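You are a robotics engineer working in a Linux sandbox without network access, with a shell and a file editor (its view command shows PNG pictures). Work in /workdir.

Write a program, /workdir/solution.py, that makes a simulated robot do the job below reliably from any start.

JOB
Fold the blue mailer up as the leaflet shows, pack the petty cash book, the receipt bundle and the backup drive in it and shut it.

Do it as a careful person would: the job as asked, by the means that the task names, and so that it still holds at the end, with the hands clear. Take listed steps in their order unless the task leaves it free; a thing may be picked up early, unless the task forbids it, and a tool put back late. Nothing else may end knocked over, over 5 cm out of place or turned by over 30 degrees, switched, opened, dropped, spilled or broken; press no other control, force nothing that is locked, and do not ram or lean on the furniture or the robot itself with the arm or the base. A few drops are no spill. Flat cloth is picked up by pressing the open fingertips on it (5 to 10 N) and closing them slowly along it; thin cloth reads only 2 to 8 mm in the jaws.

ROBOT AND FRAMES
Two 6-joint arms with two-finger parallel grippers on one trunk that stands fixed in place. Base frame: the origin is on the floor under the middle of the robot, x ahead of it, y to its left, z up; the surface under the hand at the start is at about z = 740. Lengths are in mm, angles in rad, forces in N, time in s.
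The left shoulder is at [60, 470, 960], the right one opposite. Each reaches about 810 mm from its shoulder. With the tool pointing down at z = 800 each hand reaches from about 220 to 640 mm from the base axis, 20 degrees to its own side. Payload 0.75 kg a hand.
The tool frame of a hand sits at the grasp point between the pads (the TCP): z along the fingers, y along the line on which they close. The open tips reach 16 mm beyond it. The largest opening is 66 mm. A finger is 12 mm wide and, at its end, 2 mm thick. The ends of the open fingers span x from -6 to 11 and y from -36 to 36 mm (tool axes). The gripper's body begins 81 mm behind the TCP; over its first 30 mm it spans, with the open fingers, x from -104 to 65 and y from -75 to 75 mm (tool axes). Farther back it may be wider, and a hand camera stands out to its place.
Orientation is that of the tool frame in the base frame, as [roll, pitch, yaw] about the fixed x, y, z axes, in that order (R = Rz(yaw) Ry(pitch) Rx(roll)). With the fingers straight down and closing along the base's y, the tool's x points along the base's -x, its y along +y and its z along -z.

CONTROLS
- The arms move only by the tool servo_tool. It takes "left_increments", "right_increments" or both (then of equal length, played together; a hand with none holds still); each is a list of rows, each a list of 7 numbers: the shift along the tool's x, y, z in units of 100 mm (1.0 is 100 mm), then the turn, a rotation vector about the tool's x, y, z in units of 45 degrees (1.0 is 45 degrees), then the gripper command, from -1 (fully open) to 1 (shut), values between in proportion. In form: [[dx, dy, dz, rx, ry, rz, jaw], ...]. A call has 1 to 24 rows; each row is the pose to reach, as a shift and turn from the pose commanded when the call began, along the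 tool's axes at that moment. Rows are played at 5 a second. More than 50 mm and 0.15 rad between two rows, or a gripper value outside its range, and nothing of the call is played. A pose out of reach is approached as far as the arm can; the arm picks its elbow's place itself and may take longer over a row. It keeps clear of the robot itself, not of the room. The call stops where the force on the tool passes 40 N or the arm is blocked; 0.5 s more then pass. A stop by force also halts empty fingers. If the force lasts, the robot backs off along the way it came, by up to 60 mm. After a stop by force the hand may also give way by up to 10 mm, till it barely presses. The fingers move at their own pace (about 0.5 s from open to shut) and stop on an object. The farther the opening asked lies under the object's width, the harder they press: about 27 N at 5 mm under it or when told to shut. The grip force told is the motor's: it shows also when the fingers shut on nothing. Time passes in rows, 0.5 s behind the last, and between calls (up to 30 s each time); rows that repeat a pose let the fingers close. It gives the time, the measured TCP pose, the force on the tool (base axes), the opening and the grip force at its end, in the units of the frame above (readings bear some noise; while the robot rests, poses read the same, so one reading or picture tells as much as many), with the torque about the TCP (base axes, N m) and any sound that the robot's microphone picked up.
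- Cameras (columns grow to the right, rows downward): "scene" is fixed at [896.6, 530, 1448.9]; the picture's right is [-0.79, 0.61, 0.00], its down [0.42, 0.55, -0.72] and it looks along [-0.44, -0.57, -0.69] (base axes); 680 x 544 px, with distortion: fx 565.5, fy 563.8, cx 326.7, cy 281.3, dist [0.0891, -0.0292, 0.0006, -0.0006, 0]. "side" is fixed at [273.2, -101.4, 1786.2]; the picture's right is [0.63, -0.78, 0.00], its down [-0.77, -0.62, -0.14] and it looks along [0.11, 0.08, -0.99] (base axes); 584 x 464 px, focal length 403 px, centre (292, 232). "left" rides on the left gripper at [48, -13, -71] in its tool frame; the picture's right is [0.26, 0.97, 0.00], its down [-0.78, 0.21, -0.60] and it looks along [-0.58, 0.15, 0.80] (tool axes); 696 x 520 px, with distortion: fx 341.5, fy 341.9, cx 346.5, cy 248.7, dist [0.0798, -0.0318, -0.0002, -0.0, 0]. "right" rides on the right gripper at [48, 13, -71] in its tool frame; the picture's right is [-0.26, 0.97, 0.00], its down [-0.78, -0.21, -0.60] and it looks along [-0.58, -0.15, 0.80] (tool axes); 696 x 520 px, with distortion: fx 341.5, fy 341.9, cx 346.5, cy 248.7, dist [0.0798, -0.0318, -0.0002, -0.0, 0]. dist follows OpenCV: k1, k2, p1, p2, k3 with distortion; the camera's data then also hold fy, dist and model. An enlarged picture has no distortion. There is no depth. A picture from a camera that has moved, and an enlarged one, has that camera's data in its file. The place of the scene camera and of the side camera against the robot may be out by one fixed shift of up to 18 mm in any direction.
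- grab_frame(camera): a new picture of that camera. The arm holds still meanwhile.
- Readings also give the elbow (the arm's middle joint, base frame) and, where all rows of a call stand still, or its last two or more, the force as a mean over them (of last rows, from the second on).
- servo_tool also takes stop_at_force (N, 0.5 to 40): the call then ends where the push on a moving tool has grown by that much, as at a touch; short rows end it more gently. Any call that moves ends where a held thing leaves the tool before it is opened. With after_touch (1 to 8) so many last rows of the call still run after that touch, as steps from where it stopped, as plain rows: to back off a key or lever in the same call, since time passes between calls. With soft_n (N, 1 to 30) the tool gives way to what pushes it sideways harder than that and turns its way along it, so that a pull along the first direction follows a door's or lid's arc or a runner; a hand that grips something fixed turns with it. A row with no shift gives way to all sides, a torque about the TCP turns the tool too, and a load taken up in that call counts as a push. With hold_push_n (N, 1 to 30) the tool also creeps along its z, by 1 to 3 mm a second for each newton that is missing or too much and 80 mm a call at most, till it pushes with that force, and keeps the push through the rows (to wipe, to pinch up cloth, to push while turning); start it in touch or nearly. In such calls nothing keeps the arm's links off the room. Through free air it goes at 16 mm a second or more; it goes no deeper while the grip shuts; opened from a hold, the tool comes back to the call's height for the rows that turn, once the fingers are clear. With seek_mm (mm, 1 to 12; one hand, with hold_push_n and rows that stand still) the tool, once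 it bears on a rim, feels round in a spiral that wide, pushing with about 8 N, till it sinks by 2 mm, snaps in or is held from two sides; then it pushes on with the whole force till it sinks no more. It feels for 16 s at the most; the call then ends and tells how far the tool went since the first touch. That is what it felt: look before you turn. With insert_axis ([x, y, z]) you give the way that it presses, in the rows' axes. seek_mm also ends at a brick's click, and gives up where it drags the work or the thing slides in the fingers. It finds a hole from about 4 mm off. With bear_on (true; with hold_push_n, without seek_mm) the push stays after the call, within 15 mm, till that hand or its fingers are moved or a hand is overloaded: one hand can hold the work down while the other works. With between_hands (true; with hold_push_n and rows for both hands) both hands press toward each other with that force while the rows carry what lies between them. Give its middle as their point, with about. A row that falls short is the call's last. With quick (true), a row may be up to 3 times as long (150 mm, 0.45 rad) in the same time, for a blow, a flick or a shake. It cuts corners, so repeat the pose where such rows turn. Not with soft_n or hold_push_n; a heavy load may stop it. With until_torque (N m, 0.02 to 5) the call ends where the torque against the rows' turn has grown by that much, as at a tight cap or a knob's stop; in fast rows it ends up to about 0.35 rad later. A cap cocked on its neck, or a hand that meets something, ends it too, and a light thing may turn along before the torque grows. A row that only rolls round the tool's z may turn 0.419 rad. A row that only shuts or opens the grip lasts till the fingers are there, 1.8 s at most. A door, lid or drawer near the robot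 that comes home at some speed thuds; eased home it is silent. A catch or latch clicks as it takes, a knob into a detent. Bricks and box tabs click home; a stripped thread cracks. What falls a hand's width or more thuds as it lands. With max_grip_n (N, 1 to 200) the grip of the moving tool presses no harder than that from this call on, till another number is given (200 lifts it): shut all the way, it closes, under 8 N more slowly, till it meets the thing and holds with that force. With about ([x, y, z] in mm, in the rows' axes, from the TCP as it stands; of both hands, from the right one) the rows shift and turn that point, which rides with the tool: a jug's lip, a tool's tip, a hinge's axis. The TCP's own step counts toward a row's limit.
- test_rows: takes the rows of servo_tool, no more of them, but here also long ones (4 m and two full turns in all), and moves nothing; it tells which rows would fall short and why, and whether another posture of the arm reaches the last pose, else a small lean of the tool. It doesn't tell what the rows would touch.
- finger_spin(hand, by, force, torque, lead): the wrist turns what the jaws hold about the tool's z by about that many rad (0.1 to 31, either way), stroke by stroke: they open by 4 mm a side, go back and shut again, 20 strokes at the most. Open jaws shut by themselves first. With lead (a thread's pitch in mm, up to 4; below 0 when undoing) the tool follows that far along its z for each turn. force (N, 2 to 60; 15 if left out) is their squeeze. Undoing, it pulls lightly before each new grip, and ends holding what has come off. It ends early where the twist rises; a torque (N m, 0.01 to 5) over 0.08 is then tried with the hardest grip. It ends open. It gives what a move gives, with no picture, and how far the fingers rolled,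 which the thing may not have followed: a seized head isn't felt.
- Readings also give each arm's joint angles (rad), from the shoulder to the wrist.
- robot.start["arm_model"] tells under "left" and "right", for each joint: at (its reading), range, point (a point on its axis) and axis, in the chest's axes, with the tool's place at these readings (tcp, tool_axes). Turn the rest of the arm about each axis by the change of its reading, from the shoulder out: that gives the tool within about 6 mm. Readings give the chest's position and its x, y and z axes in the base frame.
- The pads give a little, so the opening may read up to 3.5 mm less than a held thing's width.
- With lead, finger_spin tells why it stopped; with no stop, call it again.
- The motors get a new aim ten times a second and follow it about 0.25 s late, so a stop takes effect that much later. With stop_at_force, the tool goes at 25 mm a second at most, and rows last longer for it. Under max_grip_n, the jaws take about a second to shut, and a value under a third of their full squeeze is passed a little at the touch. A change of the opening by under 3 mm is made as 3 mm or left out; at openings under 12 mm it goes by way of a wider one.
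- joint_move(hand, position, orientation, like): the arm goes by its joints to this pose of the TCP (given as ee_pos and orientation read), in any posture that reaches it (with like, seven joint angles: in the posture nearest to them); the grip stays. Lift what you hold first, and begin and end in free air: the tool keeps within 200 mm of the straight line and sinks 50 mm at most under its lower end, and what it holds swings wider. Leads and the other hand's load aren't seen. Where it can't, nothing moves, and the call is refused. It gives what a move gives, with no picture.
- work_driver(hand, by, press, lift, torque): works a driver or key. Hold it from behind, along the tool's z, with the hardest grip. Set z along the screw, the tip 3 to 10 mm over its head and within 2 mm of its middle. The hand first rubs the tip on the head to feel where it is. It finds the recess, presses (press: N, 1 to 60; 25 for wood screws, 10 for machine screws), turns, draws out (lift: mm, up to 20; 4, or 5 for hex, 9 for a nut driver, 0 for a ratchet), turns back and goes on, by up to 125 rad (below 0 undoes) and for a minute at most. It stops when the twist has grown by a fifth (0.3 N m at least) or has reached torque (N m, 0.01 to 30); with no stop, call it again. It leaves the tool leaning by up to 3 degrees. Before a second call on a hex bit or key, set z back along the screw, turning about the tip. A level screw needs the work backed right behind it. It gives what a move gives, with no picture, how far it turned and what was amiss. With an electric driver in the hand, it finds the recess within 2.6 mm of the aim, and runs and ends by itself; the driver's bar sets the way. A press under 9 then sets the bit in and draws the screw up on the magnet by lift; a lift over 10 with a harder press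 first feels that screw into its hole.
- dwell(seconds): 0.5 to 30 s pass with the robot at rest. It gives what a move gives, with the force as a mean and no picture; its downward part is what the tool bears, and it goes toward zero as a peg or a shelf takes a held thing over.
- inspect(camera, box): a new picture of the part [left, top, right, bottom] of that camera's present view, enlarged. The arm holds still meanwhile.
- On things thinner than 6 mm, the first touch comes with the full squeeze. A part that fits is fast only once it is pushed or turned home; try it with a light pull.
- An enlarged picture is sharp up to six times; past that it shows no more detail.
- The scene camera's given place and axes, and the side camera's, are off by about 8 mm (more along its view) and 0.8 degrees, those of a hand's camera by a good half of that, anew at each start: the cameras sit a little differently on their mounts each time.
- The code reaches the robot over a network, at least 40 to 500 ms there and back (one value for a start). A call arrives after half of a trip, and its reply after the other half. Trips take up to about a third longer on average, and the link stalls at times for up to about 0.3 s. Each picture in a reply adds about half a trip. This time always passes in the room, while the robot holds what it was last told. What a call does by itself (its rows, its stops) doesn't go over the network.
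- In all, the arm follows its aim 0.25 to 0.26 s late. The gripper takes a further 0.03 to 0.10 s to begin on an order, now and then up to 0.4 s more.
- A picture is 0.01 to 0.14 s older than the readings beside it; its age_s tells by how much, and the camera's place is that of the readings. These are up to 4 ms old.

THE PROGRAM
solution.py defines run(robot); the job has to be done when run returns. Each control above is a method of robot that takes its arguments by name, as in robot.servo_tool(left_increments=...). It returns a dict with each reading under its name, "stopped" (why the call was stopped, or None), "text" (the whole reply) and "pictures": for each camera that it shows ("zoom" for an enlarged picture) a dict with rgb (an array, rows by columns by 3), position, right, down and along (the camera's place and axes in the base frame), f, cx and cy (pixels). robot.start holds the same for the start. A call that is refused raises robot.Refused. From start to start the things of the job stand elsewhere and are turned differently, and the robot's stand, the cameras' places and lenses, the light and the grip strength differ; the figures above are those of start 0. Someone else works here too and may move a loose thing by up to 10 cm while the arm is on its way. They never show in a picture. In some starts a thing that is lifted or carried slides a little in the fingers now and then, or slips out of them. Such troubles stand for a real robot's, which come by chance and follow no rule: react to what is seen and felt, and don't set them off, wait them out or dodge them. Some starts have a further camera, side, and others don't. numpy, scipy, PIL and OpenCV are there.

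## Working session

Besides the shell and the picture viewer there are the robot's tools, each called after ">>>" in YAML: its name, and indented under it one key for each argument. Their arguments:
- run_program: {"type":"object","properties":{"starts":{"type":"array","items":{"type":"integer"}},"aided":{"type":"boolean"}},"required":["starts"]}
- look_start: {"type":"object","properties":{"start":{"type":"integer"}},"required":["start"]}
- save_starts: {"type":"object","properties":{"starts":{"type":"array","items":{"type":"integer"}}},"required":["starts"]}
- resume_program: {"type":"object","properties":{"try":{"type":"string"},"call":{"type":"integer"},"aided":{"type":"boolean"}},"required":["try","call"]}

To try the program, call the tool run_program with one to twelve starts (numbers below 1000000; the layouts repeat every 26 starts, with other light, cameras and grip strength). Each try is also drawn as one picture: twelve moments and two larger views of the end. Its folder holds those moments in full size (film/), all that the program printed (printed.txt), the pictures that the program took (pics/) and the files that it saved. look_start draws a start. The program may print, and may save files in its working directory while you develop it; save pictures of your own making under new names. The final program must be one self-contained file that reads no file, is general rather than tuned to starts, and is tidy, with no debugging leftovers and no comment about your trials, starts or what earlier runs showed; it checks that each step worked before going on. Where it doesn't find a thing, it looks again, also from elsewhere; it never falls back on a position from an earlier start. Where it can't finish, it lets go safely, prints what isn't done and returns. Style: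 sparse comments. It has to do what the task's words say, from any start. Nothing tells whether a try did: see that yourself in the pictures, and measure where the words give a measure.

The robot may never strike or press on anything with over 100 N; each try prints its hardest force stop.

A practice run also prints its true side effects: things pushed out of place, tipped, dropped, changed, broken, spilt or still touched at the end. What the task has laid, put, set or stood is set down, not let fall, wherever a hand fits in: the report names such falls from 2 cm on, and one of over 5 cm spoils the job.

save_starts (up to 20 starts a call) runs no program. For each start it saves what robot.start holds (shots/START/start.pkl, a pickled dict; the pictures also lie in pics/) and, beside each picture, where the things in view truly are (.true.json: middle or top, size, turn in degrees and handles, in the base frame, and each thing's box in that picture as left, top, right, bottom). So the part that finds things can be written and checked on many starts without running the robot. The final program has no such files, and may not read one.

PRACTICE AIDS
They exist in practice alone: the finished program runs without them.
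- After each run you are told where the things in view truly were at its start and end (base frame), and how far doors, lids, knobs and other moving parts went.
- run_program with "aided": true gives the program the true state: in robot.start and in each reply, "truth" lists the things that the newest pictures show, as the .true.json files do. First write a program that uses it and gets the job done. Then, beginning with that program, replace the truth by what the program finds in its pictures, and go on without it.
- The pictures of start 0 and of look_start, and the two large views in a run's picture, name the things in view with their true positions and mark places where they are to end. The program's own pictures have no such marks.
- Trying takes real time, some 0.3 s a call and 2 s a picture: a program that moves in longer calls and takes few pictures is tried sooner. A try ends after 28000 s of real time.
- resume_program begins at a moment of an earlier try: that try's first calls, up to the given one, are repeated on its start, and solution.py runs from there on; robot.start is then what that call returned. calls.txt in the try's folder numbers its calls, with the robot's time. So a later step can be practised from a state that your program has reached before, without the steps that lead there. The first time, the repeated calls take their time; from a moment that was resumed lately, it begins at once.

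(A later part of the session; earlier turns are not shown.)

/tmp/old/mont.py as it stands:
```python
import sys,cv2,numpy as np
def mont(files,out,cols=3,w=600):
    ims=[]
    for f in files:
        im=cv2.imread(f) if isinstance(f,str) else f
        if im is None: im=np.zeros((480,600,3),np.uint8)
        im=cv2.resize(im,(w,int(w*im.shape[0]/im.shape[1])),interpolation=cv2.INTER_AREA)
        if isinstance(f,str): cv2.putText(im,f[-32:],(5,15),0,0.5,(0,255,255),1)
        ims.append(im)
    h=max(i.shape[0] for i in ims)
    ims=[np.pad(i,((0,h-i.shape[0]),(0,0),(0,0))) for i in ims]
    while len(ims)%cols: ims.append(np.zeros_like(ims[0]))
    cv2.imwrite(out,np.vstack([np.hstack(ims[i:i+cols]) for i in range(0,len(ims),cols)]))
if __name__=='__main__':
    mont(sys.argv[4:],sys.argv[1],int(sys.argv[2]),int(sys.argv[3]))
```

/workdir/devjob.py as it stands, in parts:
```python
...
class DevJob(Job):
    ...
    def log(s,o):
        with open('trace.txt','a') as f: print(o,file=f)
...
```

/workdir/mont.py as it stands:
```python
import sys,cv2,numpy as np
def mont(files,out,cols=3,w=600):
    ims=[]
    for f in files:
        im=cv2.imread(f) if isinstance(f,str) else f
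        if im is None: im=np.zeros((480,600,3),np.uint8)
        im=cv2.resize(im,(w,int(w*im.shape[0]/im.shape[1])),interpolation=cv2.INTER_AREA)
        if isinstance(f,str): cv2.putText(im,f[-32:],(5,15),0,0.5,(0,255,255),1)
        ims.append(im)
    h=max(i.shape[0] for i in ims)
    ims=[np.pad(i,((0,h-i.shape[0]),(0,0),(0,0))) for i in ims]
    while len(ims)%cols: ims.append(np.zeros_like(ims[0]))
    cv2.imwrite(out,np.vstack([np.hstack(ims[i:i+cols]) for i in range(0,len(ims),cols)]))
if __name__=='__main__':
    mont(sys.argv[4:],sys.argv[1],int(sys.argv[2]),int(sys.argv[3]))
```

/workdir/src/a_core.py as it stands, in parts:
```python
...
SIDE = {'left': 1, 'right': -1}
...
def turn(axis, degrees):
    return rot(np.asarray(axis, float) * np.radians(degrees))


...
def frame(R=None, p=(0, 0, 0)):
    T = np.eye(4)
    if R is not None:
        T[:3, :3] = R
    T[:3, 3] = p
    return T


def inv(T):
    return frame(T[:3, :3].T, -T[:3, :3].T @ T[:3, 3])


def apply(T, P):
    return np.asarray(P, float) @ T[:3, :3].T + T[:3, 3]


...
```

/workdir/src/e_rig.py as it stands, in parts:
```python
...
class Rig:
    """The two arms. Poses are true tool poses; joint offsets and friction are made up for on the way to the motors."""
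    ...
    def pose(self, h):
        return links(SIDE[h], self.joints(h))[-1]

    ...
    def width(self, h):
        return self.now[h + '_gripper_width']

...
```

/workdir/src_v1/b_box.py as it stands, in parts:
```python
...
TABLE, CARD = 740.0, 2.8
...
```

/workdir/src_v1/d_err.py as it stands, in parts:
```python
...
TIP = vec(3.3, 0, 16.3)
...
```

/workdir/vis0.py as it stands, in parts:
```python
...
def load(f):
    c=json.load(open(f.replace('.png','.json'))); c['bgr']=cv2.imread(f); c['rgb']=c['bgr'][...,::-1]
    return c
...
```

```bash
cd /workdir; for s in 11 12 14 16 18 34 39 41 43; do echo "#### $s"; grep -A4 "> folding the back wall" runs/050_start$s/trace.txt | grep -v "^MARK\|^==\|^> folding an" | cut -c1-160; done
```

```text
#### 11
> folding the back wall 168
425 obs [412 1 -1.9]  #24
448   back held [401 3 1.8] back=142 earBL=-9 earBR=-13 |l p[ 8 84 44] m[15 -1 20] F[14  1 23] w0 #25
458 obs [398 3 2.6] back=82 earBR=-1 #26
> folding the back wall 172
479   back held [397 3 2.9] back=148 earBL=-22 earFL=-32 earBR=-28 |l p[ 9 78 45] m[17 -5 27] F[ 8  2 31] w0 #27
488 obs [395 4 3.7] back=87 earBR=-13 #28
#### 12
> folding the back wall 168
414 obs [410 -2 -3.1]  #26
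436   back held [407 -1 -2.2] back=147 earBL=-22 earFL=-22 wingL=19 earBR=-27 |l p[ 4 79 43] m[11 -5 20] F[ 7  0 25] w0 #27
447 obs [407 -1 -2.1] back=86 earBR=-12 #28 pics5
#### 14
> folding the back wall 168
423 obs [405 -1 -1.6] earFL=-20 #26
447   back held [394 0 2.1] back=142 earBL=-9 earBR=-13 |l p[10 84 44] m[16 -1 21] F[10  1 25] w0 #27
455 obs [390 1 3.4] back=78 earBR=-1 #28
> folding the back wall 172
474   back held [389 1 3.7] back=147 earBL=-21 wingL=18 earBR=-27 |l p[10 78 47] m[18 -4 28] F[11  0 30] w0 #29
483 obs [387 1 4.6] back=87 earBR=-12 #30
#### 16
> folding the back wall 168
373 obs [409 3 -2.6] earFL=-30 #24
396   back held [404 4 -1.1] back=145 earBL=-17 wingL=17 earBR=-21 |l p[11 84 44] m[17 -1 20] F[11  0 24] w0 #25
404 obs [400 5 0.2] back=84 earBR=-9 #26
#### 18
> folding the back wall 168
482 obs [411 0 -0.0] earFL=-27 #24
510   back held [406 1 1.6] back=145 earBL=-16 wingL=18 earBR=-21 |l p[11 84 43] m[17  0 20] F[13  0 24] w0 #25
520 obs [403 1 2.7] back=85 earBR=-9 #26
#### 34
> folding the back wall 168
436 obs [409 1 -1.9] earFL=-15 #26
458   back held [397 3 2.1] back=141 earBL=-6 earBR=-10 |l p[10 84 44] m[17  0 21] F[12  1 26] w0 #27
466 obs [394 4 3.2] back=76 earBR=-1 #28
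> folding the back wall 172
486   back held [393 4 3.4] back=148 earBL=-22 wingL=17 earBR=-28 |l p[11 78 47] m[19 -5 29] F[12 -1 31] w0 #29
495 obs [390 4 4.5] back=87 earBR=-13 #30
#### 39
> folding the back wall 168
469 obs [407 4 -1.9]  #28
492   back held [403 6 -0.5] back=147 earBL=-21 wingL=19 earBR=-26 |l p[ 8 84 41] m[15  0 17] F[11  2 23] w0 #29
500 obs [399 6 0.6] back=86 earBR=-12 #30
#### 41
> folding the back wall 168
490 obs [412 5 2.7] earFL=-27 #31
513   back held [403 6 5.7] back=143 earBL=-10 earBR=-15 |l p[11 84 44] m[17  1 20] F[15  2 25] w0 #32
521 obs [399 7 6.9] back=77 earBR=-1 #33
> folding the back wall 172
540   back held [399 7 6.9] back=147 earBL=-21 earBR=-27 |l p[10 78 46] m[19 -4 28] F[12  1 31] w0 #34
548 obs [396 7 7.8] back=87 earBR=-12 #35
#### 43
> folding the back wall 168
361 obs [410 -9 -1.6]  #24
382   back held [408 -8 -0.7] back=147 earBL=-20 wingL=18 earBR=-25 |l p[11 84 43] m[17  0 19] F[11  2 24] w0 #25
390 obs [405 -8 0.1] back=85 earBR=-11 #26
> folding the back wall 172
408   back held [405 -8 0.1] back=147 earFL=-31 earBR=-27 |l p[ 8 78 45] m[16 -6 27] F[11 -1 29] w0 #27
416 obs [404 -7 0.7] back=87 earBR=-13 #28
```

```bash
cd /workdir; for s in 11 12; do echo "#### $s"; awk '/== 3/{p=1} p' runs/050_start$s/trace.txt | cut -c1-220 | head -52; done
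```

```text
#### 11
== 3 rolling the right side in
> rolling a side wall in 0
> squaring the walls -1
642   back held [398 6 5.6] back=92 lid=7 wingR=12 |r p[ 74 -88  76] m[ 3 -4 -2] F[12  3 -6] w0 #39
656   front nudged [398 6 5.6] front=88 back=88 lid=2 |r p[-76 -51  58] m[-3 -1  0] F[-6 -6  2] w0 #40
663 obs [398 6 5.6]  #41
> lifting a side flap 0
690   pried [398 6 5.6] wingR=1 topR=40 innerR=17 |r p[ -11 -201   58] m[ 1 -5  1] F[-1 -5 -2] w39 #42
702 obs [398 6 5.5]  #43
MARK priedR call 439
724   roll [397 6 5.6] earFR=90 outerR=89 topR=98 innerR=62 |r p[-24 -99  11] m[-2  3  3] F[1 3 4] w44 #44
730   pinched [398 8 5.8] topR=67 innerR=113 |r p[ -22 -103   14] m[-1  2 -1] F[ 7 11 -4] w9 #45
733   rocked [398 7 5.6] earBR=90 topR=76 innerR=104 |r p[ -24 -104   13] m[-2  1  5] F[-10 -12  13] w9 #46
743   pressed [398 7 5.6] topR=87 innerR=92 |r p[  -6 -102   74] m[-1  1  1] F[11 11 21] w0 ~heard: click, click #47
751 obs [398 7 5.7]  #48 e.earFR-6
MARK 3 call 476
== 4 rolling the left side in
> rolling a side wall in 0
> squaring the walls 1
783 obs [398 7 5.6]  #49
792   back held [398 7 5.6] wingL=19 |l p[74 86 74] m[ 2  2 -4] F[ 9 -2 -4] w0 #50
806   front nudged [397 7 5.5] front=91 |l p[-77  50  58] m[-4 -1  0] F[-6  7  2] w0 #51
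813 obs [397 7 5.8]  #52
> flattening a wing -18
821   wings [397 7 5.6] wingL=16 |l p[ 51 135 154] m[ 0  0 -1] F[-6  6  1] w2 #53
830   wings held [397 7 5.6] wingL=-18 |l p[ 73 134 156] m[-1 -1  0] F[-5  1  0] w2 #54
837 obs [397 7 5.4]  #55
> lifting a side flap 0
863   pried [397 5 5.3] topL=12 innerL=47 |l p[-11 200  61] m[0 4 2] F[-3  7  2] w41 #56
875 obs [397 5 5.2]  #57
MARK priedL call 551
897   roll [397 5 5.3] outerL=90 topL=14 innerL=139 |l p[-21  98  12] m[ 1 -4  4] F[ 2 -3  4] w45 #58
904   pinched [396 5 5.5] topL=58 innerL=122 |l p[-23 106  14] m[-1  1 -1] F[ 6 -8 -5] w8 ^row 4 (left hand): the held thing left the tool; the comman #59
908   rocked [398 3 4.5] topL=61 innerL=119 |l p[-19 106  14] m[3 1 6] F[-5 13  1] w9 #60
917   pressed [398 3 4.5] outerL=49 topL=34 innerL=86 |l p[ -6 105  74] m[-2  2  1] F[ 6 -6 15] w0 #61
926 obs [398 4 4.6]  #62 e.earFL+6 e.lid+3
> rolling a side wall in 1
MARK priedL call 590
TROUBLE rolling a side wall in stopped in row 3 (left hand): the force on the tool passed its limit at 40 N (the readings are from after the stop); the commanded pose is now the mea attempt:1533 roll_side:1502 go:608
952   trouble [399 3 4.4] earBL=105 outerL=77 topL=44 innerL=74 |l p[-19  81  77] m[0 0 0] F[ 1 -5  7] w55 |r p[-12 -55   3] m[0 0 0] F[-2 -1  4] w0 ^row 3 (left hand): the force on the tool passed its limit a #63
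972 obs [399 3 4.5] earBL=88 wingL=-2 outerL=52 topL=33 #64
> rolling a side wall in 2
MARK priedL call 615
996 obs [399 4 4.2]  #65 e.lid+3
TROUBLE rolling a side wall in stopped in row 7 (left hand): the force on the tool passed its limit at 41 N (the readings are from after the stop); the commanded pose is now the mea attempt:1533 roll_side:1502 go:608
1011   trouble [399 4 4.2] outerL=90 topL=93 innerL=54 |l p[-22  76  70] m[0 0 0] F[-3  2  8] w47 |r p[-13 -56   3] m[0 0 0] F[ 0 -2  3] w0 ^row 7 (left hand): the force on the tool passed its limit a #66
1030 obs [402 1 5.3] outerL=52 topL=44 innerL=72 #67
> rolling a side wall in 3
MARK priedL call 649
1053 obs [402 1 5.2]  #68
TROUBLE rolling a side wall in stopped in row 4 (left hand): the force on the tool passed its limit at 40 N (the readings are from after the stop); the commanded pose is now the mea attempt:1533 roll_side:1502 go:608
1069   trouble [402 1 5.3] earBL=94 outerL=84 topL=66 innerL=61 |l p[-20  78  75] m[0 0 0] F[ 2 -7  6] w53 |r p[-13 -54   3] m[0 0 0] F[-2 -2  4] w0 ^row 4 (left hand): the force on the tool passed its limit a #69
#### 12
== 3 rolling the right side in
> rolling a side wall in 0
> squaring the walls -1
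585   back held [417 5 3.0] TILT1 back=92 wingR=18 |r p[ 80 -97  66] m[  8 -13 -12] F[ 13  -3 -10] w0 #39
597   front nudged [419 7 4.7] back=87 |r p[-74 -52  57] m[-1 -2 -1] F[-5 -7  1] w0 #40
604 obs [419 7 4.7]  #41
> lifting a side flap 0
628   pried [419 8 4.8] wingR=5 topR=21 innerR=37 |r p[ -11 -201   58] m[ 1 -5  1] F[-2 -4 -2] w42 #42
638 obs [419 8 4.8]  #43 e.lid-2
MARK priedR call 443
658   roll [419 8 4.8] front=84 earBR=90 earFR=90 outerR=89 topR=90 innerR=68 |r p[-23 -98  11] m[-1  4  3] F[1 2 4] w44 #44
662   pinched [420 8 5.2] topR=68 innerR=112 |r p[ -22 -106   13] m[ 0 -1 -2] F[ 7  7 -4] w9 #45
665   rocked [419 8 5.0] topR=78 innerR=102 |r p[ -23 -107   12] m[-1 -2  4] F[-11 -14  11] w9 #46
673   pressed [419 8 4.8] topR=84 innerR=96 |r p[  -6 -102   73] m[-1  1  0] F[ 7  7 17] w0 ~heard: click, click #47
680 obs [419 8 4.9] front=88 #48 e.earFR-10
MARK 3 call 479
== 4 rolling the left side in
> rolling a side wall in 0
> squaring the walls 1
708 obs [419 8 5.1]  #49
716   back held [419 8 4.9] back=91 |l p[72 85 76] m[ 1  1 -2] F[ 9 -2 -5] w0 #50
728   front nudged [419 8 4.8] front=91 |l p[-77  49  58] m[-4 -1  0] F[-6  8  1] w0 #51
734 obs [419 8 4.8]  #52
> flattening a wing -18
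742   wings [419 8 4.8]  |l p[ 50 135 156] m[1 0 0] F[-4  4  0] w2 #53
750   wings held [419 8 4.8] wingL=-17 |l p[ 74 136 156] m[0 1 0] F[-6  2  0] w2 #54
755 obs [419 8 4.8]  #55
> lifting a side flap 0
779   pried [419 6 4.6] topL=19 innerL=39 |l p[-10 199  57] m[2 3 1] F[-2  4 -2] w41 #56
790 obs [419 6 4.6]  #57
MARK priedL call 554
810   roll [419 6 4.4] earBL=90 earFL=90 outerL=90 topL=22 innerL=136 |l p[-23 100  10] m[-1 -3  2] F[ 1 -3  3] w44 #58
815   pinched [419 5 4.2] topL=58 innerL=122 |l p[-23 104  13] m[-1 -1 -2] F[ 7 -9 -4] w8 #59
818   rocked [419 5 4.2] topL=61 innerL=119 |l p[-23 104  13] m[-1 -1  5] F[-10  13  10] w9 #60
825   pressed [419 5 4.2] earFL=86 outerL=49 topL=33 innerL=86 |l p[ -5 102  73] m[ 0 -1  0] F[  8 -10  28] w0 #61
832 obs [419 5 4.2]  #62 e.earFL+7 e.earBL+5
> rolling a side wall in 1
MARK priedL call 591
TROUBLE rolling a side wall in stopped in row 8 (left hand): the force on the tool passed its limit at 50 N (the readings are from after the stop); the commanded pose is now the mea attempt:1533 roll_side:1502 go:608
859   trouble [419 5 4.2] earFL=90 outerL=90 topL=93 innerL=56 |l p[-22  72  65] m[0 0 0] F[-10  -2  38] w45 |r p[-13 -53   2] m[0 0 0] F[-2 -2  4] w0 ^row 8 (left hand): the force on the tool passed its limit a #63
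919 obs [421 4 4.5] earFL=86 wingL=-2 outerL=52 topL=45 innerL=71 #64 pics8
> rolling a side wall in 2
MARK priedL call 623
954 obs [421 4 4.5]  #65
TROUBLE rolling a side wall in stopped in row 4 (left hand): the force on the tool passed its limit at 40 N (the readings are from after the stop); the commanded pose is now the mea attempt:1533 roll_side:1502 go:608
968   trouble [421 4 4.2] earBL=95 outerL=79 topL=84 innerL=25 |l p[-19  84  74] m[0 0 0] F[-2  2  7] w52 |r p[-14 -55   3] m[0 0 0] F[-1 -3  6] w0 ^row 4 (left hand): the force on the tool passed its limit a #66
1003 obs [422 4 4.5] outerL=51 topL=52 innerL=45 #67 pics6
> rolling a side wall in 3
MARK priedL call 659
1031 obs [422 5 4.2] earBL=88 #68 e.lid+3
TROUBLE rolling a side wall in stopped in row 4 (left hand): the force on the tool passed its limit at 40 N (the readings are from after the stop); the commanded pose is now the mea attempt:1533 roll_side:1502 go:608
1045   trouble [422 4 3.9] earBL=95 outerL=81 topL=84 innerL=26 |l p[-20  83  75] m[0 0 0] F[ 0 -2  8] w53 |r p[-14 -55   3] m[0 0 0] F[ 0 -2  6] w0 ^row 4 (left hand): the force on the tool passed its limit a #69
```

```bash
cd /workdir; for s in 19 26 29; do echo "#### $s"; awk '/MARK pose2/{p=1} p' runs/050_start$s/trace.txt | cut -c1-220 | head -30; done
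```

```text
#### 19
MARK pose2 call 196
> lifting the front wall 12
> lifting an ear 0
302 obs [404 0 0.7] back=48 #16
326   pried [404 -1 0.9] earFL=52 |l p[-97 127  51] m[-1  5  3] F[-3  7  3] w35 #17
338 obs [404 -1 0.9]  #18
TROUBLE lifting the front wall stopped in row 3 (left hand): the force on the tool passed its limit at 51 N (the readings are from after the stop); the commanded pose is now the mea start_front_wall:1350 catch:1296 go:60
346   trouble [404 -0 0.8] earFL=27 |l p[-118  173   27] m[0 0 0] F[ 1 -1  1] w66 |r p[ 21 -42   5] m[0 0 0] F[-2 -2  4] w0 ^row 3 (left hand): the force on the tool passed its limit a #19
368 obs [404 -1 0.8]  #20
> lifting the front wall 20
380 obs [406 2 0.8]  #21
391   caught [406 2 0.8] earFL=44 |l p[-103  132   27] m[ 0  0 -1] F[-4  3  4] w2 #22
401   top [406 2 0.7] front=62 earFL=56 |l p[-56 126  47] m[-2  0 -2] F[-8  0  1] w2 #23
410 obs [406 2 0.6] front=34 #24
> flattening an ear -12
423   flat [406 2 0.7] front=20 earFL=-1 |l p[-101  152   18] m[1 0 0] F[ 1 -1  3] w0 #25
429 obs [406 2 0.6] front=26 #26
MARK frontstart call 296
> folding the front wall 155
TROUBLE folding the front wall stopped in row 23 (right hand): the force on the tool passed its limit at 40 N (the readings are from after the stop); the commanded pose is now the m crease_front_wall:1386 go:608 move:605
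444   trouble [438 -2 -4.1] front=78 earFL=8 |l p[-10  37  45] m[0 0 0] F[ 6 -7 -1] w66 |r p[ 22 -40   6] m[0 0 0] F[-2 -1  0] w0 ^row 23 (right hand): the force on the tool passed its limit #27
477 obs [439 -1 -4.6]  #28 pics8
> folding the front wall 160
491 obs [441 1 -4.7] front=61 #29
514   front held [442 -0 -5.2] front=159 earFL=-71 earFR=-71 |l p[20 35 25] m[ 0 -3  2] F[-12   6   8] w66 #30
526 obs [442 -0 -5.1] front=94 earFR=-39 #31
MARK front call 354
> folding the back wall 168
545 obs [445 2 -5.1]  #32
TROUBLE folding the back wall the left arm cannot reach [601. 217. 846.] crease_back_wall:1413 push_back_wall:1400 swing:614
#### 26
MARK pose2 call 184
> lifting the front wall 12
> lifting an ear 0
280 obs [403 -6 -2.5] back=49 #14 e.innerR+5
305   pried [403 -7 -2.4] earFL=45 |l p[-95 127  45] m[ 1  4 -2] F[-1  6 -2] w45 #15
317 obs [403 -7 -2.4]  #16 e.innerR+5
331   caught [403 -7 -2.4]  |l p[-103  132   28] m[ 0  0 -1] F[-6 11 10] w2 #17
342   top [403 -7 -2.4] front=62 earFL=56 |l p[-54 126  49] m[0 0 0] F[-8  3  4] w2 #18
351 obs [403 -7 -2.5] front=34 #19 e.innerR+6
> flattening an ear -12
364   flat [403 -7 -2.4] front=22 earFL=-2 |l p[-101  152   18] m[ 1 -1  1] F[ 1 -1  3] w0 #20
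370 obs [403 -7 -2.5] front=26 #21 e.innerR+6
MARK frontstart call 253
> folding the front wall 155
TROUBLE folding the front wall stopped in row 24 (right hand): the force on the tool passed its limit at 40 N (the readings are from after the stop); the commanded pose is now the m crease_front_wall:1386 go:608 move:605
386   trouble [435 -11 -6.9] front=79 earFL=8 |l p[-7 36 44] m[0 0 0] F[ 6 -8  0] w66 |r p[ 21 -40   7] m[0 0 0] F[0 0 0] w0 ^row 24 (right hand): the force on the tool passed its limit #22
409 obs [437 -10 -7.7]  #23
> folding the front wall 160
423 obs [439 -9 -7.8] front=62 #24
445   front held [439 -10 -8.1] front=158 earFL=-66 earFR=-66 |l p[21 35 25] m[ 1 -3  1] F[-12   8   7] w66 #25
457 obs [439 -10 -8.1] front=93 earFR=-36 #26
MARK front call 305
> folding the back wall 168
477 obs [443 -7 -7.8]  #27
TROUBLE folding the back wall the left arm cannot reach [605. 209. 846.] crease_back_wall:1413 push_back_wall:1400 swing:614
477   trouble [443 -7 -7.9]  |l p[ 46 283 189] m[ 1  1 -1] F[-4  0  0] w66 |r p[ -18 -162    8] m[5 0 7] F[-3 -2 27] w0 #28
494 obs [442 -7 -7.9] earFL=-36 #29
> folding the back wall 172
504 obs [446 -4 -7.7]  #30
TROUBLE folding the back wall the left arm cannot reach [608. 213. 845.] crease_back_wall:1413 push_back_wall:1400 swing:614
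#### 29
MARK pose2 call 551
> lifting the front wall 12
> lifting an ear 0
814 obs [400 1 -0.5] back=49 #49
840   pried [400 1 -0.3] earFL=10 |l p[-95 123  50] m[1 0 1] F[-1  1 -4] w21 #50
851 obs [400 1 -0.2]  #51
> lifting an ear 1
876   pried [400 1 -0.3] earFL=70 |l p[-95 124  48] m[1 1 0] F[0 1 0] w6 #52
888 obs [400 1 -0.2]  #53
TROUBLE lifting the front wall stopped in row 8 (left hand): the force on the tool passed its limit at 40 N (the readings are from after the stop); the commanded pose is now the mea start_front_wall:1350 catch:1296 go:60
897   trouble [400 1 -0.3] earFL=39 |l p[-103  144   27] m[0 0 0] F[-1  2  5] w66 |r p[ 21 -41   4] m[0 0 0] F[-1  0  5] w0 ^row 8 (left hand): the force on the tool passed its limit a #54
919 obs [400 1 -0.2]  #55
> lifting the front wall 20
932 obs [402 3 -0.2]  #56
946   caught [402 3 -0.2] earFL=43 |l p[-102  132   28] m[1 0 0] F[-4  5  6] w2 #57
956   top [402 2 -0.3] front=62 earFL=56 |l p[-55 125  50] m[-1 -1  1] F[-8  2  4] w2 #58
973 obs [401 2 -0.3] front=34 #59 pics6
> flattening an ear -12
986   flat [401 2 -0.3] front=20 earFL=-1 |l p[-101  152   18] m[1 0 0] F[ 2 -2  4] w0 #60
992 obs [401 2 -0.3] front=26 #61
MARK frontstart call 680
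> folding the front wall 155
TROUBLE folding the front wall stopped in row 24 (right hand): the force on the tool passed its limit at 40 N (the readings are from after the stop); the commanded pose is now the m crease_front_wall:1386 go:608 move:605
1008   trouble [433 -1 -4.8] front=79 earFL=10 |l p[-9 35 45] m[0 0 0] F[ 4 -7  0] w66 |r p[ 22 -40   5] m[0 0 0] F[0 2 0] w0 ^row 24 (right hand): the force on the tool passed its limit #62
1040 obs [435 -1 -5.4]  #63 pics8
> folding the front wall 160
1054 obs [436 1 -5.5] front=61 #64
1077   front held [438 0 -6.0] front=159 earFL=-70 earFR=-70 |l p[21 33 26] m[ 1 -5  3] F[-8  3  8] w66 #65
1089 obs [438 0 -6.0] front=93 earFR=-38 #66
MARK front call 738
```

```bash
cd /workdir; for s in 11 12 14 16 18 19 26 29 34 39 41 43; do echo "#### $s $(grep ' cal ' runs/050_start$s/trace.txt | head -1 | cut -c1-70)"; awk '/> lifting the back wall/{p=1} /MARK pose2/{p=0} p' runs/050_start$s/trace.txt | grep -E "pried|caught|obs.*wingL|TROUBLE" | sed -E 's/ #[0-9]+//; s/^[0-9]+ +//' | cut -c1-110; done
```

```text
#### 11 60 cal [294.5 -17.   10.5] gauge [-3.9 -3.5 -0.3] cams ['scene', 'side
pried [333 16 1.4] wingL=24 |l p[211 134  26] m[ 2 10 -7] F[ 0  4 -4] w36
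obs [333 17 1.3] wingL=10
caught [333 17 1.0] wingL=41 |l p[189 124  26] m[ 4  0 -2] F[-2  3  6] w2
obs [331 17 2.4] wingL=14
#### 12 54 cal [280.3  14.7 -13.5] gauge [-0.4 -1.1 -0.3] cams ['scene', 'side
pried [329 8 4.5]  |l p[208 123  32] m[0 0 3] F[ 1  0 -2] w20
pried [330 10 3.8] wingL=25 |l p[211 132  25] m[ 2  9 -5] F[-1  4 -4] w37
obs [330 10 3.8] wingL=10
caught [332 10 3.0] wingL=43 |l p[186 123  30] m[ 1 -1  2] F[-6  1 -1] w2
obs [331 10 3.6] wingL=16
#### 14 55 cal [281.  -11.2  17.7] gauge [ 2.9 -3.  -0.2] cams ['scene'] of ['
pried [324 17 2.2]  |l p[207 123  33] m[-1  0  0] F[ 4 -2 -3] w13
pried [325 18 1.6] wingL=24 |l p[210 135  26] m[ 1 11 -7] F[-1  6 -4] w34
obs [325 18 1.5] wingL=9
caught [326 18 0.9] wingL=43 |l p[185 123  28] m[ 0 -1  0] F[ 5 -2  0] w2
obs [324 19 2.3] wingL=15
#### 16 54 cal [310.8 -81.9  15.3] gauge [ 1.1 -4.  -0.3] cams ['side'] of ['s
pried [333 9 3.0] wingL=24 |l p[210 134  26] m[ 2 10 -6] F[-2  4 -5] w40
obs [333 10 2.9] wingL=9
caught [334 10 2.6] wingL=43 |l p[183 124  28] m[-2 -1 -1] F[-5  2 -1] w2
obs [332 11 3.5] wingL=14
#### 18 70 cal [311.8  86.5   8.6] gauge [-0.8 -2.3 -0.2] cams ['scene'] of ['
pried [335 18 -0.2] wingL=26 |l p[212 135  27] m[ 4 11 -5] F[-1  6 -4] w34
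obs [336 18 -0.4] wingL=9
caught [336 18 -0.7] wingL=43 |l p[187 123  27] m[ 2 -1 -1] F[-2  2  2] w2
obs [334 19 0.7] wingL=15
#### 19 59 cal [319.7 142.9  12.4] gauge [ 4.4 -2.2 -0.5] cams ['scene', 'side
pried [330 20 -0.1]  |l p[208 123  33] m[ 0 -1  1] F[ 2 -1 -4] w16
pried [331 21 -0.6] wingL=27 |l p[212 133  27] m[ 4 10 -4] F[ 0  4 -4] w32
obs [331 21 -0.5] wingL=12
caught [332 22 -0.9] wingL=43 |l p[183 124  26] m[-2 -1 -2] F[ 5 -3 -1] w2
obs [330 22 -0.1] wingL=16
#### 26 61 cal [329.   30.5  -4. ] gauge [1.7 1.7 0.3] cams ['scene', 'side'] 
pried [327 17 2.1] wingL=24 |l p[211 134  25] m[ 2 10 -5] F[-2  6 -4] w38
obs [327 17 2.0] wingL=10
caught [326 16 1.8] wingL=43 |l p[183 124  26] m[-2 -1 -2] F[ 7 -3  0] w2
obs [325 17 2.6] wingL=14 e.innerR+4
#### 29 57 cal [317.7 -57.6  32.3] gauge [ 6.  -2.1 -0.4] cams ['scene', 'side
pried [326 6 5.3]  |l p[209 123  38] m[1 0 4] F[-2  1 -3] w10
pried [326 7 5.1]  |l p[208 124  33] m[0 1 0] F[ 0 -1 -4] w18
pried [327 8 4.2]  |l p[208 124  33] m[0 1 0] F[ 0  1 -3] w14
pried [328 9 3.7]  |l p[208 124  34] m[0 0 0] F[ 1 -1 -4] w18
pried [328 10 3.5]  |l p[209 124  34] m[0 1 1] F[ 0  1 -3] w22
pried [329 12 2.7]  |l p[207 123  33] m[-1  0  0] F[ 2  0 -4] w16
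pried [330 12 2.3]  |l p[208 123  33] m[0 0 0] F[ 3  0 -3] w14
TROUBLE lifting the back wall lifting a wing did not succeed start_back_wall:1319 see_to:1827 see_to:1160
pried [331 13 2.3]  |l p[209 123  39] m[ 1 -1  5] F[-3  2 -3] w20
pried [332 15 1.5]  |l p[208 124  33] m[ 0  0 -1] F[ 0  1 -3] w11
pried [333 15 1.3]  |l p[208 123  35] m[0 0 1] F[-2  1 -3] w14
pried [333 16 1.0]  |l p[208 123  33] m[0 0 1] F[-1  0 -4] w18
pried [333 16 0.8]  |l p[207 124  33] m[-1  0 -1] F[ 0  0 -4] w14
pried [334 17 0.6]  |l p[208 124  34] m[0 0 0] F[ 3 -1 -4] w13
pried [335 18 0.0] wingL=26 |l p[211 134  28] m[ 3 11 -5] F[-2  6 -4] w32
obs [335 18 -0.1] wingL=10
TROUBLE lifting the back wall lifting a wing did not succeed start_back_wall:1319 see_to:1827 see_to:1160
pried [338 20 -0.1] wingL=52 |l p[210 121  43] m[ 2  6 -2] F[-7  8  1] w23
obs [338 20 -0.1] wingL=28
caught [338 21 0.1] wingL=43 |l p[185 124  28] m[ 0 -1  0] F[10 -4  0] w2
obs [336 21 1.2] wingL=16
#### 34 56 cal [297.6 -71.1  30.1] gauge [-1.4 -0.6 -0.5] cams ['scene', 'side
pried [333 -0 6.1] wingL=24 |l p[210 135  28] m[ 1 11 -6] F[-4  6 -5] w36
obs [333 0 5.9] wingL=10
caught [334 -0 5.8] wingL=42 |l p[187 124  28] m[ 2  0 -1] F[-8  4  4] w2
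obs [331 0 7.3] wingL=14
#### 39 56 cal [ 283.7 -117.5   27.7] gauge [-0.6 -1.5 -0.7] cams ['scene', 's
pried [324 -1 6.7]  |l p[209 124  30] m[ 0  0 -1] F[-2  1 -3] w0
pried [325 1 6.1]  |l p[209 123  33] m[ 1 -1  2] F[ 8 -6 -3] w25
pried [326 2 5.4] wingL=25 |l p[211 134  26] m[ 2 10 -5] F[-3  6 -3] w34
obs [326 3 5.3] wingL=10
caught [326 2 5.1] wingL=44 |l p[187 124  28] m[2 0 0] F[-10   4   1] w2
obs [324 2 6.0] wingL=16
#### 41 52 cal [331.8   7.5  -2.4] gauge [-3.6 -3.3 -0.2] cams ['scene', 'side
pried [338 13 -2.3]  |l p[207 125  28] m[-1  2 -6] F[ 6 -4 -2] w13
pried [340 14 -2.9]  |l p[208 124  33] m[ 0  0 -1] F[-2  1  0] w17
pried [340 15 -3.4]  |l p[208 124  34] m[0 0 1] F[-11   7   1] w0
pried [341 15 -3.7]  |l p[210 124  34] m[2 0 1] F[-12   8   0] w12
pried [341 16 -4.1] wingL=25 |l p[212 132  31] m[ 5  9 -2] F[-13  13   1] w34
obs [341 16 -4.1] wingL=9
caught [342 16 -4.7] wingL=42 |l p[186 123  28] m[ 1 -1 -1] F[-5  3  4] w2
obs [339 17 -3.3] wingL=15
#### 43 51 cal [295.4  27.1  28.1] gauge [0.2 5.2 0.6] cams ['scene'] of ['sce
pried [331 -2 0.6] wingL=25 |l p[211 133  28] m[ 2 10 -4] F[ 0  6 -4] w36
obs [331 -2 0.5] wingL=10
caught [332 0 0.1] wingL=43 |l p[184 124  28] m[-1  0  0] F[ 6 -3  0] w2
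obs [331 1 0.9] wingL=15
```

```bash
cd /workdir; sed -n 30,60p dev.py; cat > pr.py <<'EOF'
from dev import *
import re
def rigat(d,err):
    rig=Rig.__new__(Rig); rig.now=d; rig.error=err; return rig
for st in sys.argv[1].split(','):
    D=f'runs/050_start{st}'; L=pickle.load(open(D+'/log.pkl','rb')); O=pickle.load(open(D+'/obs.pkl','rb'))
    for i,o in enumerate(O):
        if o['tag']!='pried': continue
        n=o['calls'][0]; G=inv(frame(turn(Z,o['believed'][0][2]),(*o['believed'][0][:2],TABLE)))
        k=max(j for j in range(n) if L[j][1].get('max_grip_n')==2); h='left' if 'left_increments' in L[k][1] else 'right'
        s=SIDE[h]; out=[]
        for j in range(k-2,n):
            r=rigat(L[j][2],o['error']); p=apply(G,apply(r.pose(h),TIP+Y*s*r.width(h)/2)); out.append(f"v{s*p[1]:.1f} z{p[2]:.1f} w{r.width(h):.0f} f{L[j][2][h+'_finger_force']:.0f}")
        u=p[0]; what='wing' if u>150 else 'ear' if u<-60 else 'side'
        if len(sys.argv)>2 and what not in sys.argv[2]: continue
        a=o['angles']; K='L' if s>0 else 'R'; got=a['wingL'] if what=='wing' else a['earFL'] if what=='ear' else a['top'+K]+a['inner'+K]
        print(st,what,'OK  ' if got>20 else 'FAIL',' | '.join(out))
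EOF
python3 pr.py 11,12,14,16,18,19,26,29,34,39,41,43 wing
```

```text
    for l in L:
        for p in l[3].values(): p['rgb']=cv2.imdecode(p['rgb'],1)
    return L
def readq(r,h):
    q=np.delete(r[h+'_joint angles'],2)*joint_signs(SIDE[h])
    T=frame(Rotation.from_euler('xyz',r[h+'_orientation']).as_matrix(),r[h+'_ee_pos'])
    e=solve_arm(SIDE[h],T,q)
    return (e if e is not None and np.abs(e-q).max()<0.02 else q),T
11 wing OK   v164.0 z1.8 w66 f0 | v163.9 z1.8 w66 f0 | v156.8 z2.7 w41 f1 | v156.3 z1.9 w41 f2 | v156.2 z1.8 w41 f2 | v151.6 z25.1 w36 f2
12 wing FAIL v163.7 z-1.7 w66 f0 | v163.7 z-1.7 w66 f0 | v156.5 z1.1 w43 f2 | v156.2 z-1.3 w39 f3 | v155.9 z-2.2 w36 f12 | v133.2 z31.5 w20 f0
12 wing OK   v164.7 z-2.0 w65 f0 | v164.9 z-2.0 w65 f0 | v156.2 z-2.1 w36 f2 | v155.5 z-2.1 w37 f3 | v155.5 z-2.0 w37 f3 | v150.7 z23.4 w37 f2
14 wing FAIL v163.8 z1.8 w66 f0 | v163.8 z1.6 w66 f0 | v157.4 z2.1 w44 f2 | v157.3 z1.8 w41 f2 | v157.3 z1.8 w38 f1 | v129.9 z32.9 w13 f0
14 wing OK   v163.6 z1.5 w66 f1 | v163.5 z1.4 w66 f1 | v156.8 z3.1 w43 f2 | v156.8 z1.8 w40 f2 | v156.7 z1.6 w36 f2 | v151.5 z24.8 w34 f3
16 wing OK   v164.0 z0.9 w66 f0 | v164.1 z0.9 w65 f0 | v158.7 z0.9 w40 f2 | v158.0 z0.8 w40 f3 | v158.0 z0.8 w39 f1 | v153.4 z24.5 w40 f2
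18 wing OK   v160.9 z0.2 w66 f0 | v160.7 z0.3 w66 f0 | v158.2 z2.1 w48 f2 | v158.2 z0.4 w45 f1 | v157.5 z0.0 w38 f2 | v151.8 z25.9 w34 f2
19 wing FAIL v165.0 z0.0 w66 f0 | v164.5 z-0.1 w66 f0 | v154.9 z0.4 w36 f2 | v154.7 z0.4 w36 f2 | v154.8 z0.4 w36 f2 | v131.2 z32.1 w16 f0
19 wing OK   v163.2 z0.2 w66 f0 | v163.2 z0.2 w66 f0 | v155.4 z0.8 w41 f2 | v155.1 z0.9 w38 f3 | v155.5 z0.3 w38 f4 | v149.6 z26.3 w32 f2
26 wing OK   v163.8 z-0.7 w66 f1 | v163.8 z-0.7 w66 f0 | v158.2 z0.3 w44 f1 | v157.8 z-0.5 w42 f3 | v157.7 z-0.8 w41 f2 | v152.3 z24.1 w38 f3
29 wing FAIL v163.6 z2.0 w66 f0 | v163.5 z1.7 w66 f0 | v155.2 z2.3 w39 f2 | v155.0 z2.1 w39 f1 | v155.1 z1.9 w39 f2 | v128.3 z37.2 w10 f0
29 wing FAIL v164.1 z2.0 w66 f0 | v164.1 z1.7 w66 f0 | v155.8 z1.6 w39 f1 | v155.6 z1.8 w39 f2 | v155.7 z1.8 w39 f2 | v133.4 z32.7 w18 f0
29 wing FAIL v165.7 z1.8 w66 f1 | v165.8 z1.5 w66 f0 | v155.5 z2.3 w31 f3 | v154.8 z2.1 w31 f3 | v154.6 z2.3 w31 f2 | v131.4 z32.2 w14 f0
29 wing FAIL v163.0 z1.8 w66 f1 | v163.0 z1.5 w66 f1 | v155.4 z2.0 w41 f2 | v155.6 z1.8 w37 f2 | v155.6 z1.9 w35 f9 | v133.0 z32.7 w18 f0
29 wing FAIL v162.9 z2.0 w66 f0 | v162.8 z1.8 w66 f0 | v155.9 z2.1 w43 f2 | v155.9 z1.8 w43 f1 | v155.9 z1.8 w39 f2 | v135.1 z33.2 w22 f0
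29 wing FAIL v165.3 z1.9 w66 f0 | v165.3 z1.7 w66 f0 | v155.9 z3.5 w36 f2 | v155.1 z1.7 w36 f2 | v155.1 z1.7 w36 f2 | v131.6 z32.6 w16 f0
29 wing FAIL v163.1 z1.6 w66 f0 | v163.0 z1.4 w66 f0 | v155.7 z3.0 w40 f2 | v155.6 z2.6 w40 f2 | v155.8 z1.8 w40 f2 | v130.0 z32.8 w14 f0
29 wing FAIL v162.7 z1.9 w66 f0 | v162.6 z1.6 w66 f0 | v155.2 z2.2 w39 f1 | v155.3 z2.0 w36 f2 | v155.3 z1.9 w34 f9 | v132.8 z37.7 w20 f0
29 wing FAIL v161.7 z2.0 w66 f0 | v161.4 z1.8 w66 f0 | v155.7 z1.8 w43 f1 | v155.4 z2.0 w40 f2 | v155.5 z2.0 w40 f1 | v129.5 z32.3 w11 f0
29 wing FAIL v164.8 z2.1 w66 f0 | v164.7 z1.8 w66 f0 | v155.6 z1.8 w37 f2 | v155.7 z1.8 w37 f1 | v155.8 z1.8 w37 f1 | v130.5 z34.3 w14 f0
29 wing FAIL v163.3 z1.7 w66 f0 | v163.1 z1.6 w66 f0 | v156.0 z2.4 w39 f2 | v155.8 z2.1 w39 f3 | v155.9 z1.9 w39 f2 | v132.5 z32.6 w18 f0
29 wing FAIL v164.5 z2.0 w66 f1 | v164.2 z1.7 w66 f0 | v155.8 z3.1 w40 f2 | v155.9 z2.8 w40 f2 | v156.1 z1.9 w37 f3 | v130.9 z32.3 w14 f0
29 wing FAIL v163.7 z2.0 w66 f0 | v163.7 z2.5 w66 f0 | v156.5 z4.3 w39 f2 | v156.2 z2.3 w39 f2 | v156.6 z1.8 w39 f2 | v130.1 z33.1 w13 f0
29 wing OK   v163.2 z1.8 w66 f1 | v163.0 z1.5 w66 f0 | v156.2 z2.5 w40 f1 | v156.0 z2.4 w40 f2 | v156.2 z1.9 w36 f2 | v150.2 z26.6 w32 f3
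29 wing OK   v160.8 z1.8 w66 f0 | v160.8 z1.6 w66 f0 | v154.1 z2.7 w46 f1 | v153.5 z3.6 w43 f9 | v153.8 z3.8 w42 f4 | v132.6 z42.3 w23 f1
34 wing OK   v162.1 z2.6 w66 f0 | v162.1 z2.5 w66 f0 | v157.4 z3.5 w48 f1 | v157.6 z2.8 w40 f2 | v157.4 z2.6 w36 f2 | v152.7 z26.5 w36 f3
39 wing FAIL v163.2 z-0.7 w66 f0 | v163.1 z-0.7 w66 f0 | v129.7 z4.6 w0 f0 | v128.9 z4.7 w0 f0 | v129.7 z1.9 w0 f0 | v123.9 z30.0 w0 f0
39 wing FAIL v163.6 z-0.9 w66 f0 | v163.6 z-0.9 w66 f0 | v156.5 z0.4 w42 f2 | v156.3 z-0.4 w42 f2 | v156.4 z-0.8 w39 f2 | v135.5 z31.6 w25 f0
39 wing OK   v161.8 z-0.5 w66 f0 | v161.4 z-0.7 w66 f0 | v156.4 z1.7 w48 f2 | v156.6 z-0.8 w41 f1 | v156.6 z-1.1 w38 f2 | v150.8 z24.9 w34 f3
41 wing FAIL v160.5 z2.1 w66 f0 | v160.4 z2.1 w65 f0 | v154.9 z4.9 w41 f2 | v155.0 z1.9 w35 f1 | v155.1 z1.9 w34 f1 | v131.7 z27.3 w13 f0
41 wing FAIL v163.2 z1.8 w66 f1 | v162.9 z1.8 w66 f0 | v155.8 z2.7 w40 f2 | v156.2 z2.0 w40 f1 | v156.3 z1.8 w40 f2 | v132.6 z31.8 w17 f0
41 wing FAIL v164.5 z1.6 w66 f1 | v164.5 z2.7 w66 f0 | v156.1 z3.9 w37 f1 | v156.2 z1.6 w37 f1 | v156.2 z1.6 w37 f1 | v123.6 z34.1 w0 f22
41 wing FAIL v163.0 z1.7 w66 f0 | v163.0 z1.8 w66 f0 | v156.1 z2.6 w42 f1 | v156.0 z2.0 w39 f1 | v156.1 z2.2 w35 f3 | v130.0 z33.1 w12 f0
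41 wing OK   v163.7 z1.9 w66 f0 | v163.4 z2.4 w66 f0 | v155.7 z4.6 w36 f2 | v155.7 z4.5 w36 f2 | v155.8 z4.2 w36 f2 | v149.3 z29.7 w34 f2
43 wing OK   v162.4 z0.5 w66 f0 | v162.3 z0.7 w66 f0 | v157.1 z1.5 w46 f2 | v156.9 z0.9 w42 f2 | v156.6 z0.7 w39 f2 | v150.9 z26.5 w36 f2
```

```bash
cd /workdir; cat sim2d.py; cat s1.py
```

```text
import numpy as np, cv2
from scipy.optimize import minimize
R2=lambda a:np.array([[np.cos(a),-np.sin(a)],[np.sin(a),np.cos(a)]])
def ccw(P):
    P=np.array(P,float); return P if cv2.contourArea(P.astype(np.float32),True)>0 else P[::-1]
def depth(poly,P):
    e=np.roll(poly,-1,0)-poly; n=np.c_[e[:,1],-e[:,0]]; n/=np.linalg.norm(n,axis=1)[:,None]
    d=P@n.T-(n*poly).sum(1); i=d.argmax(1); return -d[np.arange(len(P)),i],n[i]
class Chain:
    def __init__(s,origin,a0,lengths,k,q,mu,hi=None,static=()):
        s.o,s.a0,s.L,s.k,s.mu=np.array(origin,float),np.radians(a0),lengths,np.array(k)*1000.,mu
        s.q=np.radians(q); s.rest=s.q.copy(); s.hi=np.radians(hi if hi is not None else [999]*len(q)); s.static=[ccw(p) for p in static]; s.F=np.zeros(2)
    def rects(s,q):
        p,a,out=s.o,s.a0,[]
        for L,x in zip(s.L,q):
            a=a+x; R=R2(a); out.append(np.array([[0,-1.4],[L,-1.4],[L,1.4],[0,1.4]])@R.T+p); p=p+R[:,0]*L
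        return out
    def contacts(s,q,polys):
        C=[]
        for i,r in enumerate(s.rects(q)):
            for j,P in enumerate(polys):
                d,n=depth(P,r)
                C+=[(i,j,r[m],n[m],d[m]) for m in np.flatnonzero(d>-1.0)]
                d,n=depth(r,P)
                C+=[(i,j,P[m],-n[m],d[m]) for m in np.flatnonzero(d>-1.0)]
        return C
    def jac(s,q,i,p):
        J=np.zeros((2,len(q)))
        for m,r in enumerate(s.rects(q)[:i+1]):
            d=p-(r[0]+r[3])/2; J[:,m]=(-d[1],d[0])
        return J
    def step(s,old,new,dt):
        old,new=old+s.static,new+s.static; C=s.contacts(s.q,old); rows=[]
        for i,j,p,n,d in C:
            A=np.linalg.lstsq(np.c_[old[j],np.ones(len(old[j]))],new[j],rcond=None)[0]; v=np.r_[p,1]@A-p
            J=s.jac(s.q,i,p); t=np.array([-n[1],n[0]]); rows.append((d+n@v,-n@J,-t@v,t@J,s.mu if j<len(old)-len(s.static) else 0.4,n,t,j))
        x=np.zeros(len(s.q)); K=15.
        if rows: d0,Jn,t0,Jt,mu=[np.array([r[k] for r in rows]) for k in range(5)]
        else: d0=t0=mu=np.zeros(0); Jn=Jt=np.zeros((0,len(x)))
        N=K*np.maximum(np.array([c[4] for c in C]),0) if C else d0; damp=s.k*0.03/dt
        for it in range(6):
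            def f(x):
                e=s.q+x-s.rest; d=np.maximum(d0+Jn@x,0); t=t0+Jt@x; r=np.sqrt(t*t+1e-4); h=np.maximum(s.q+x-s.hi,0)
                return (0.5*(s.k*e*e+damp*x*x+5e4*h*h).sum()+0.5*K*d@d+(mu*N*r).sum(), s.k*e+damp*x+5e4*h+K*d@Jn+(mu*N*t/r)@Jt)
            x=minimize(f,x,jac=True,method='BFGS',options={'gtol':1e-2,'maxiter':40}).x; N=0.5*N+0.5*K*np.maximum(d0+Jn@x,0)
        x=x*min(1,0.03/(np.abs(x).max()+1e-9)); s.q=s.q+x; s.N=N.sum()
        th=np.radians(11); up=np.minimum(0.6*s.q,s.q-th*0.9); dn=s.q+th
        s.rest+=dt/2.5*(np.maximum(up-s.rest,0)-np.maximum(s.rest-dn,0))
def hand(tip,axis,gap,kind='y'):
    """tip = inner corner of the finger on the right of `axis`... both fingers and the rail"""
    z=np.array([np.cos(np.radians(axis)),np.sin(np.radians(axis))]); y=np.array([-z[1],z[0]]); c=np.array(tip)-y*gap/2
    T=lambda P:ccw([c+y*a+z*b for a,b in P]); g=gap/2
    if kind=='x': return [T([(-5.3,0),(5.3,0),(30,-60),(25,-91),(-25,-91),(-30,-60)])]
    F=[(g,0),(g+2,0),(g+20,-36),(g+22,-60),(g+22,-91),(g+3.5,-91),(g+2.5,-36)]
    return [T(F),T([(-a,b) for a,b in F]),T([(-75,-92),(75,-92),(75,-113),(-75,-113)])]
def play(ch,way,make,x0,speed=20,name='tmp/m.png',log=True):
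    ims=[]; way=np.array(way,float)
    for a,b in zip(way,way[1:]):
        n=int(max(np.abs(b-a).max()*1.3/0.5,8)); dt=0.5/speed
        for i in range(n): ch.step(make(a+(b-a)*i/n),make(a+(b-a)*(i+1)/n),dt)
        if log: print(b,np.degrees(ch.q).round(),'rest',np.degrees(ch.rest).round(),'N',round(ch.N,1))
        im=np.full((200,260,3),255,np.uint8); D=lambda P:np.c_[P[:,0]-x0,195-P[:,1]].round().astype(np.int32)
        for P in make(b)+ch.static: cv2.fillPoly(im,[D(P)],(90,90,90))
        for P in ch.rects(ch.q): cv2.fillPoly(im,[D(P)],(200,80,0))
        ims.append(im)
    while len(ims)%6: ims.append(im*0)
    cv2.imwrite(name,np.vstack([np.hstack(ims[i:i+6]) for i in range(0,len(ims),6)]))
from sim2d import *
import sys
def make0(e):
    def make(p):
        t=np.radians(p[2]); lower=p[:2]+e+p[3]*np.array([np.cos(t),-np.sin(t)])
        return hand(lower,-90-p[2],p[3])
    return make
def trial(g,mu,e,way,name,log):
    ch=Chain((108.3,1.4),0,[69,6.9,67.3],[.23]*3,[0,g/2,g/2],mu,hi=[90.5,92,92],static=[[(0,0),(400,0),(400,-30),(0,-30)]])
    ez=3+67*np.sin(np.radians(g)); ev=184+67*np.cos(np.radians(g)); z=max(ez-15,4)
    W=[(ev+16,z,50,0),(ev,z,50,0)]+way
    cross=[]; st=ch.step
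    def step(*a):
        st(*a); r=ch.rects(ch.q)[2]; tip=(r[1]+r[2])/2
        if tip[0]<106.4 and not cross: cross.append(round(tip[1]))
    ch.step=step
    play(ch,W,make0(np.array(e,float)),40,name=name,log=log); print(g,mu,e,np.degrees(ch.q).round(),'cross z',cross)
way=[(222,40,50,0),(198,66,50,0),(170,88,48,0),(140,101,44,20),(112,104,38,52),(88,100,34,62),(68,86,24,56),(58,68,12,56),(60,52,4,52),(70,38,0,42),(86,29,0,25),(100,26,0,10)]
trial(28,0.8,(0,0),way,'tmp/m.png',True)
for g,mu,e in((18,1.1,(3,3)),(18,0.6,(-3,-3)),(35,0.5,(3,-3)),(35,1.1,(-3,3))): trial(g,mu,e,way,'tmp/a.png',False)
```

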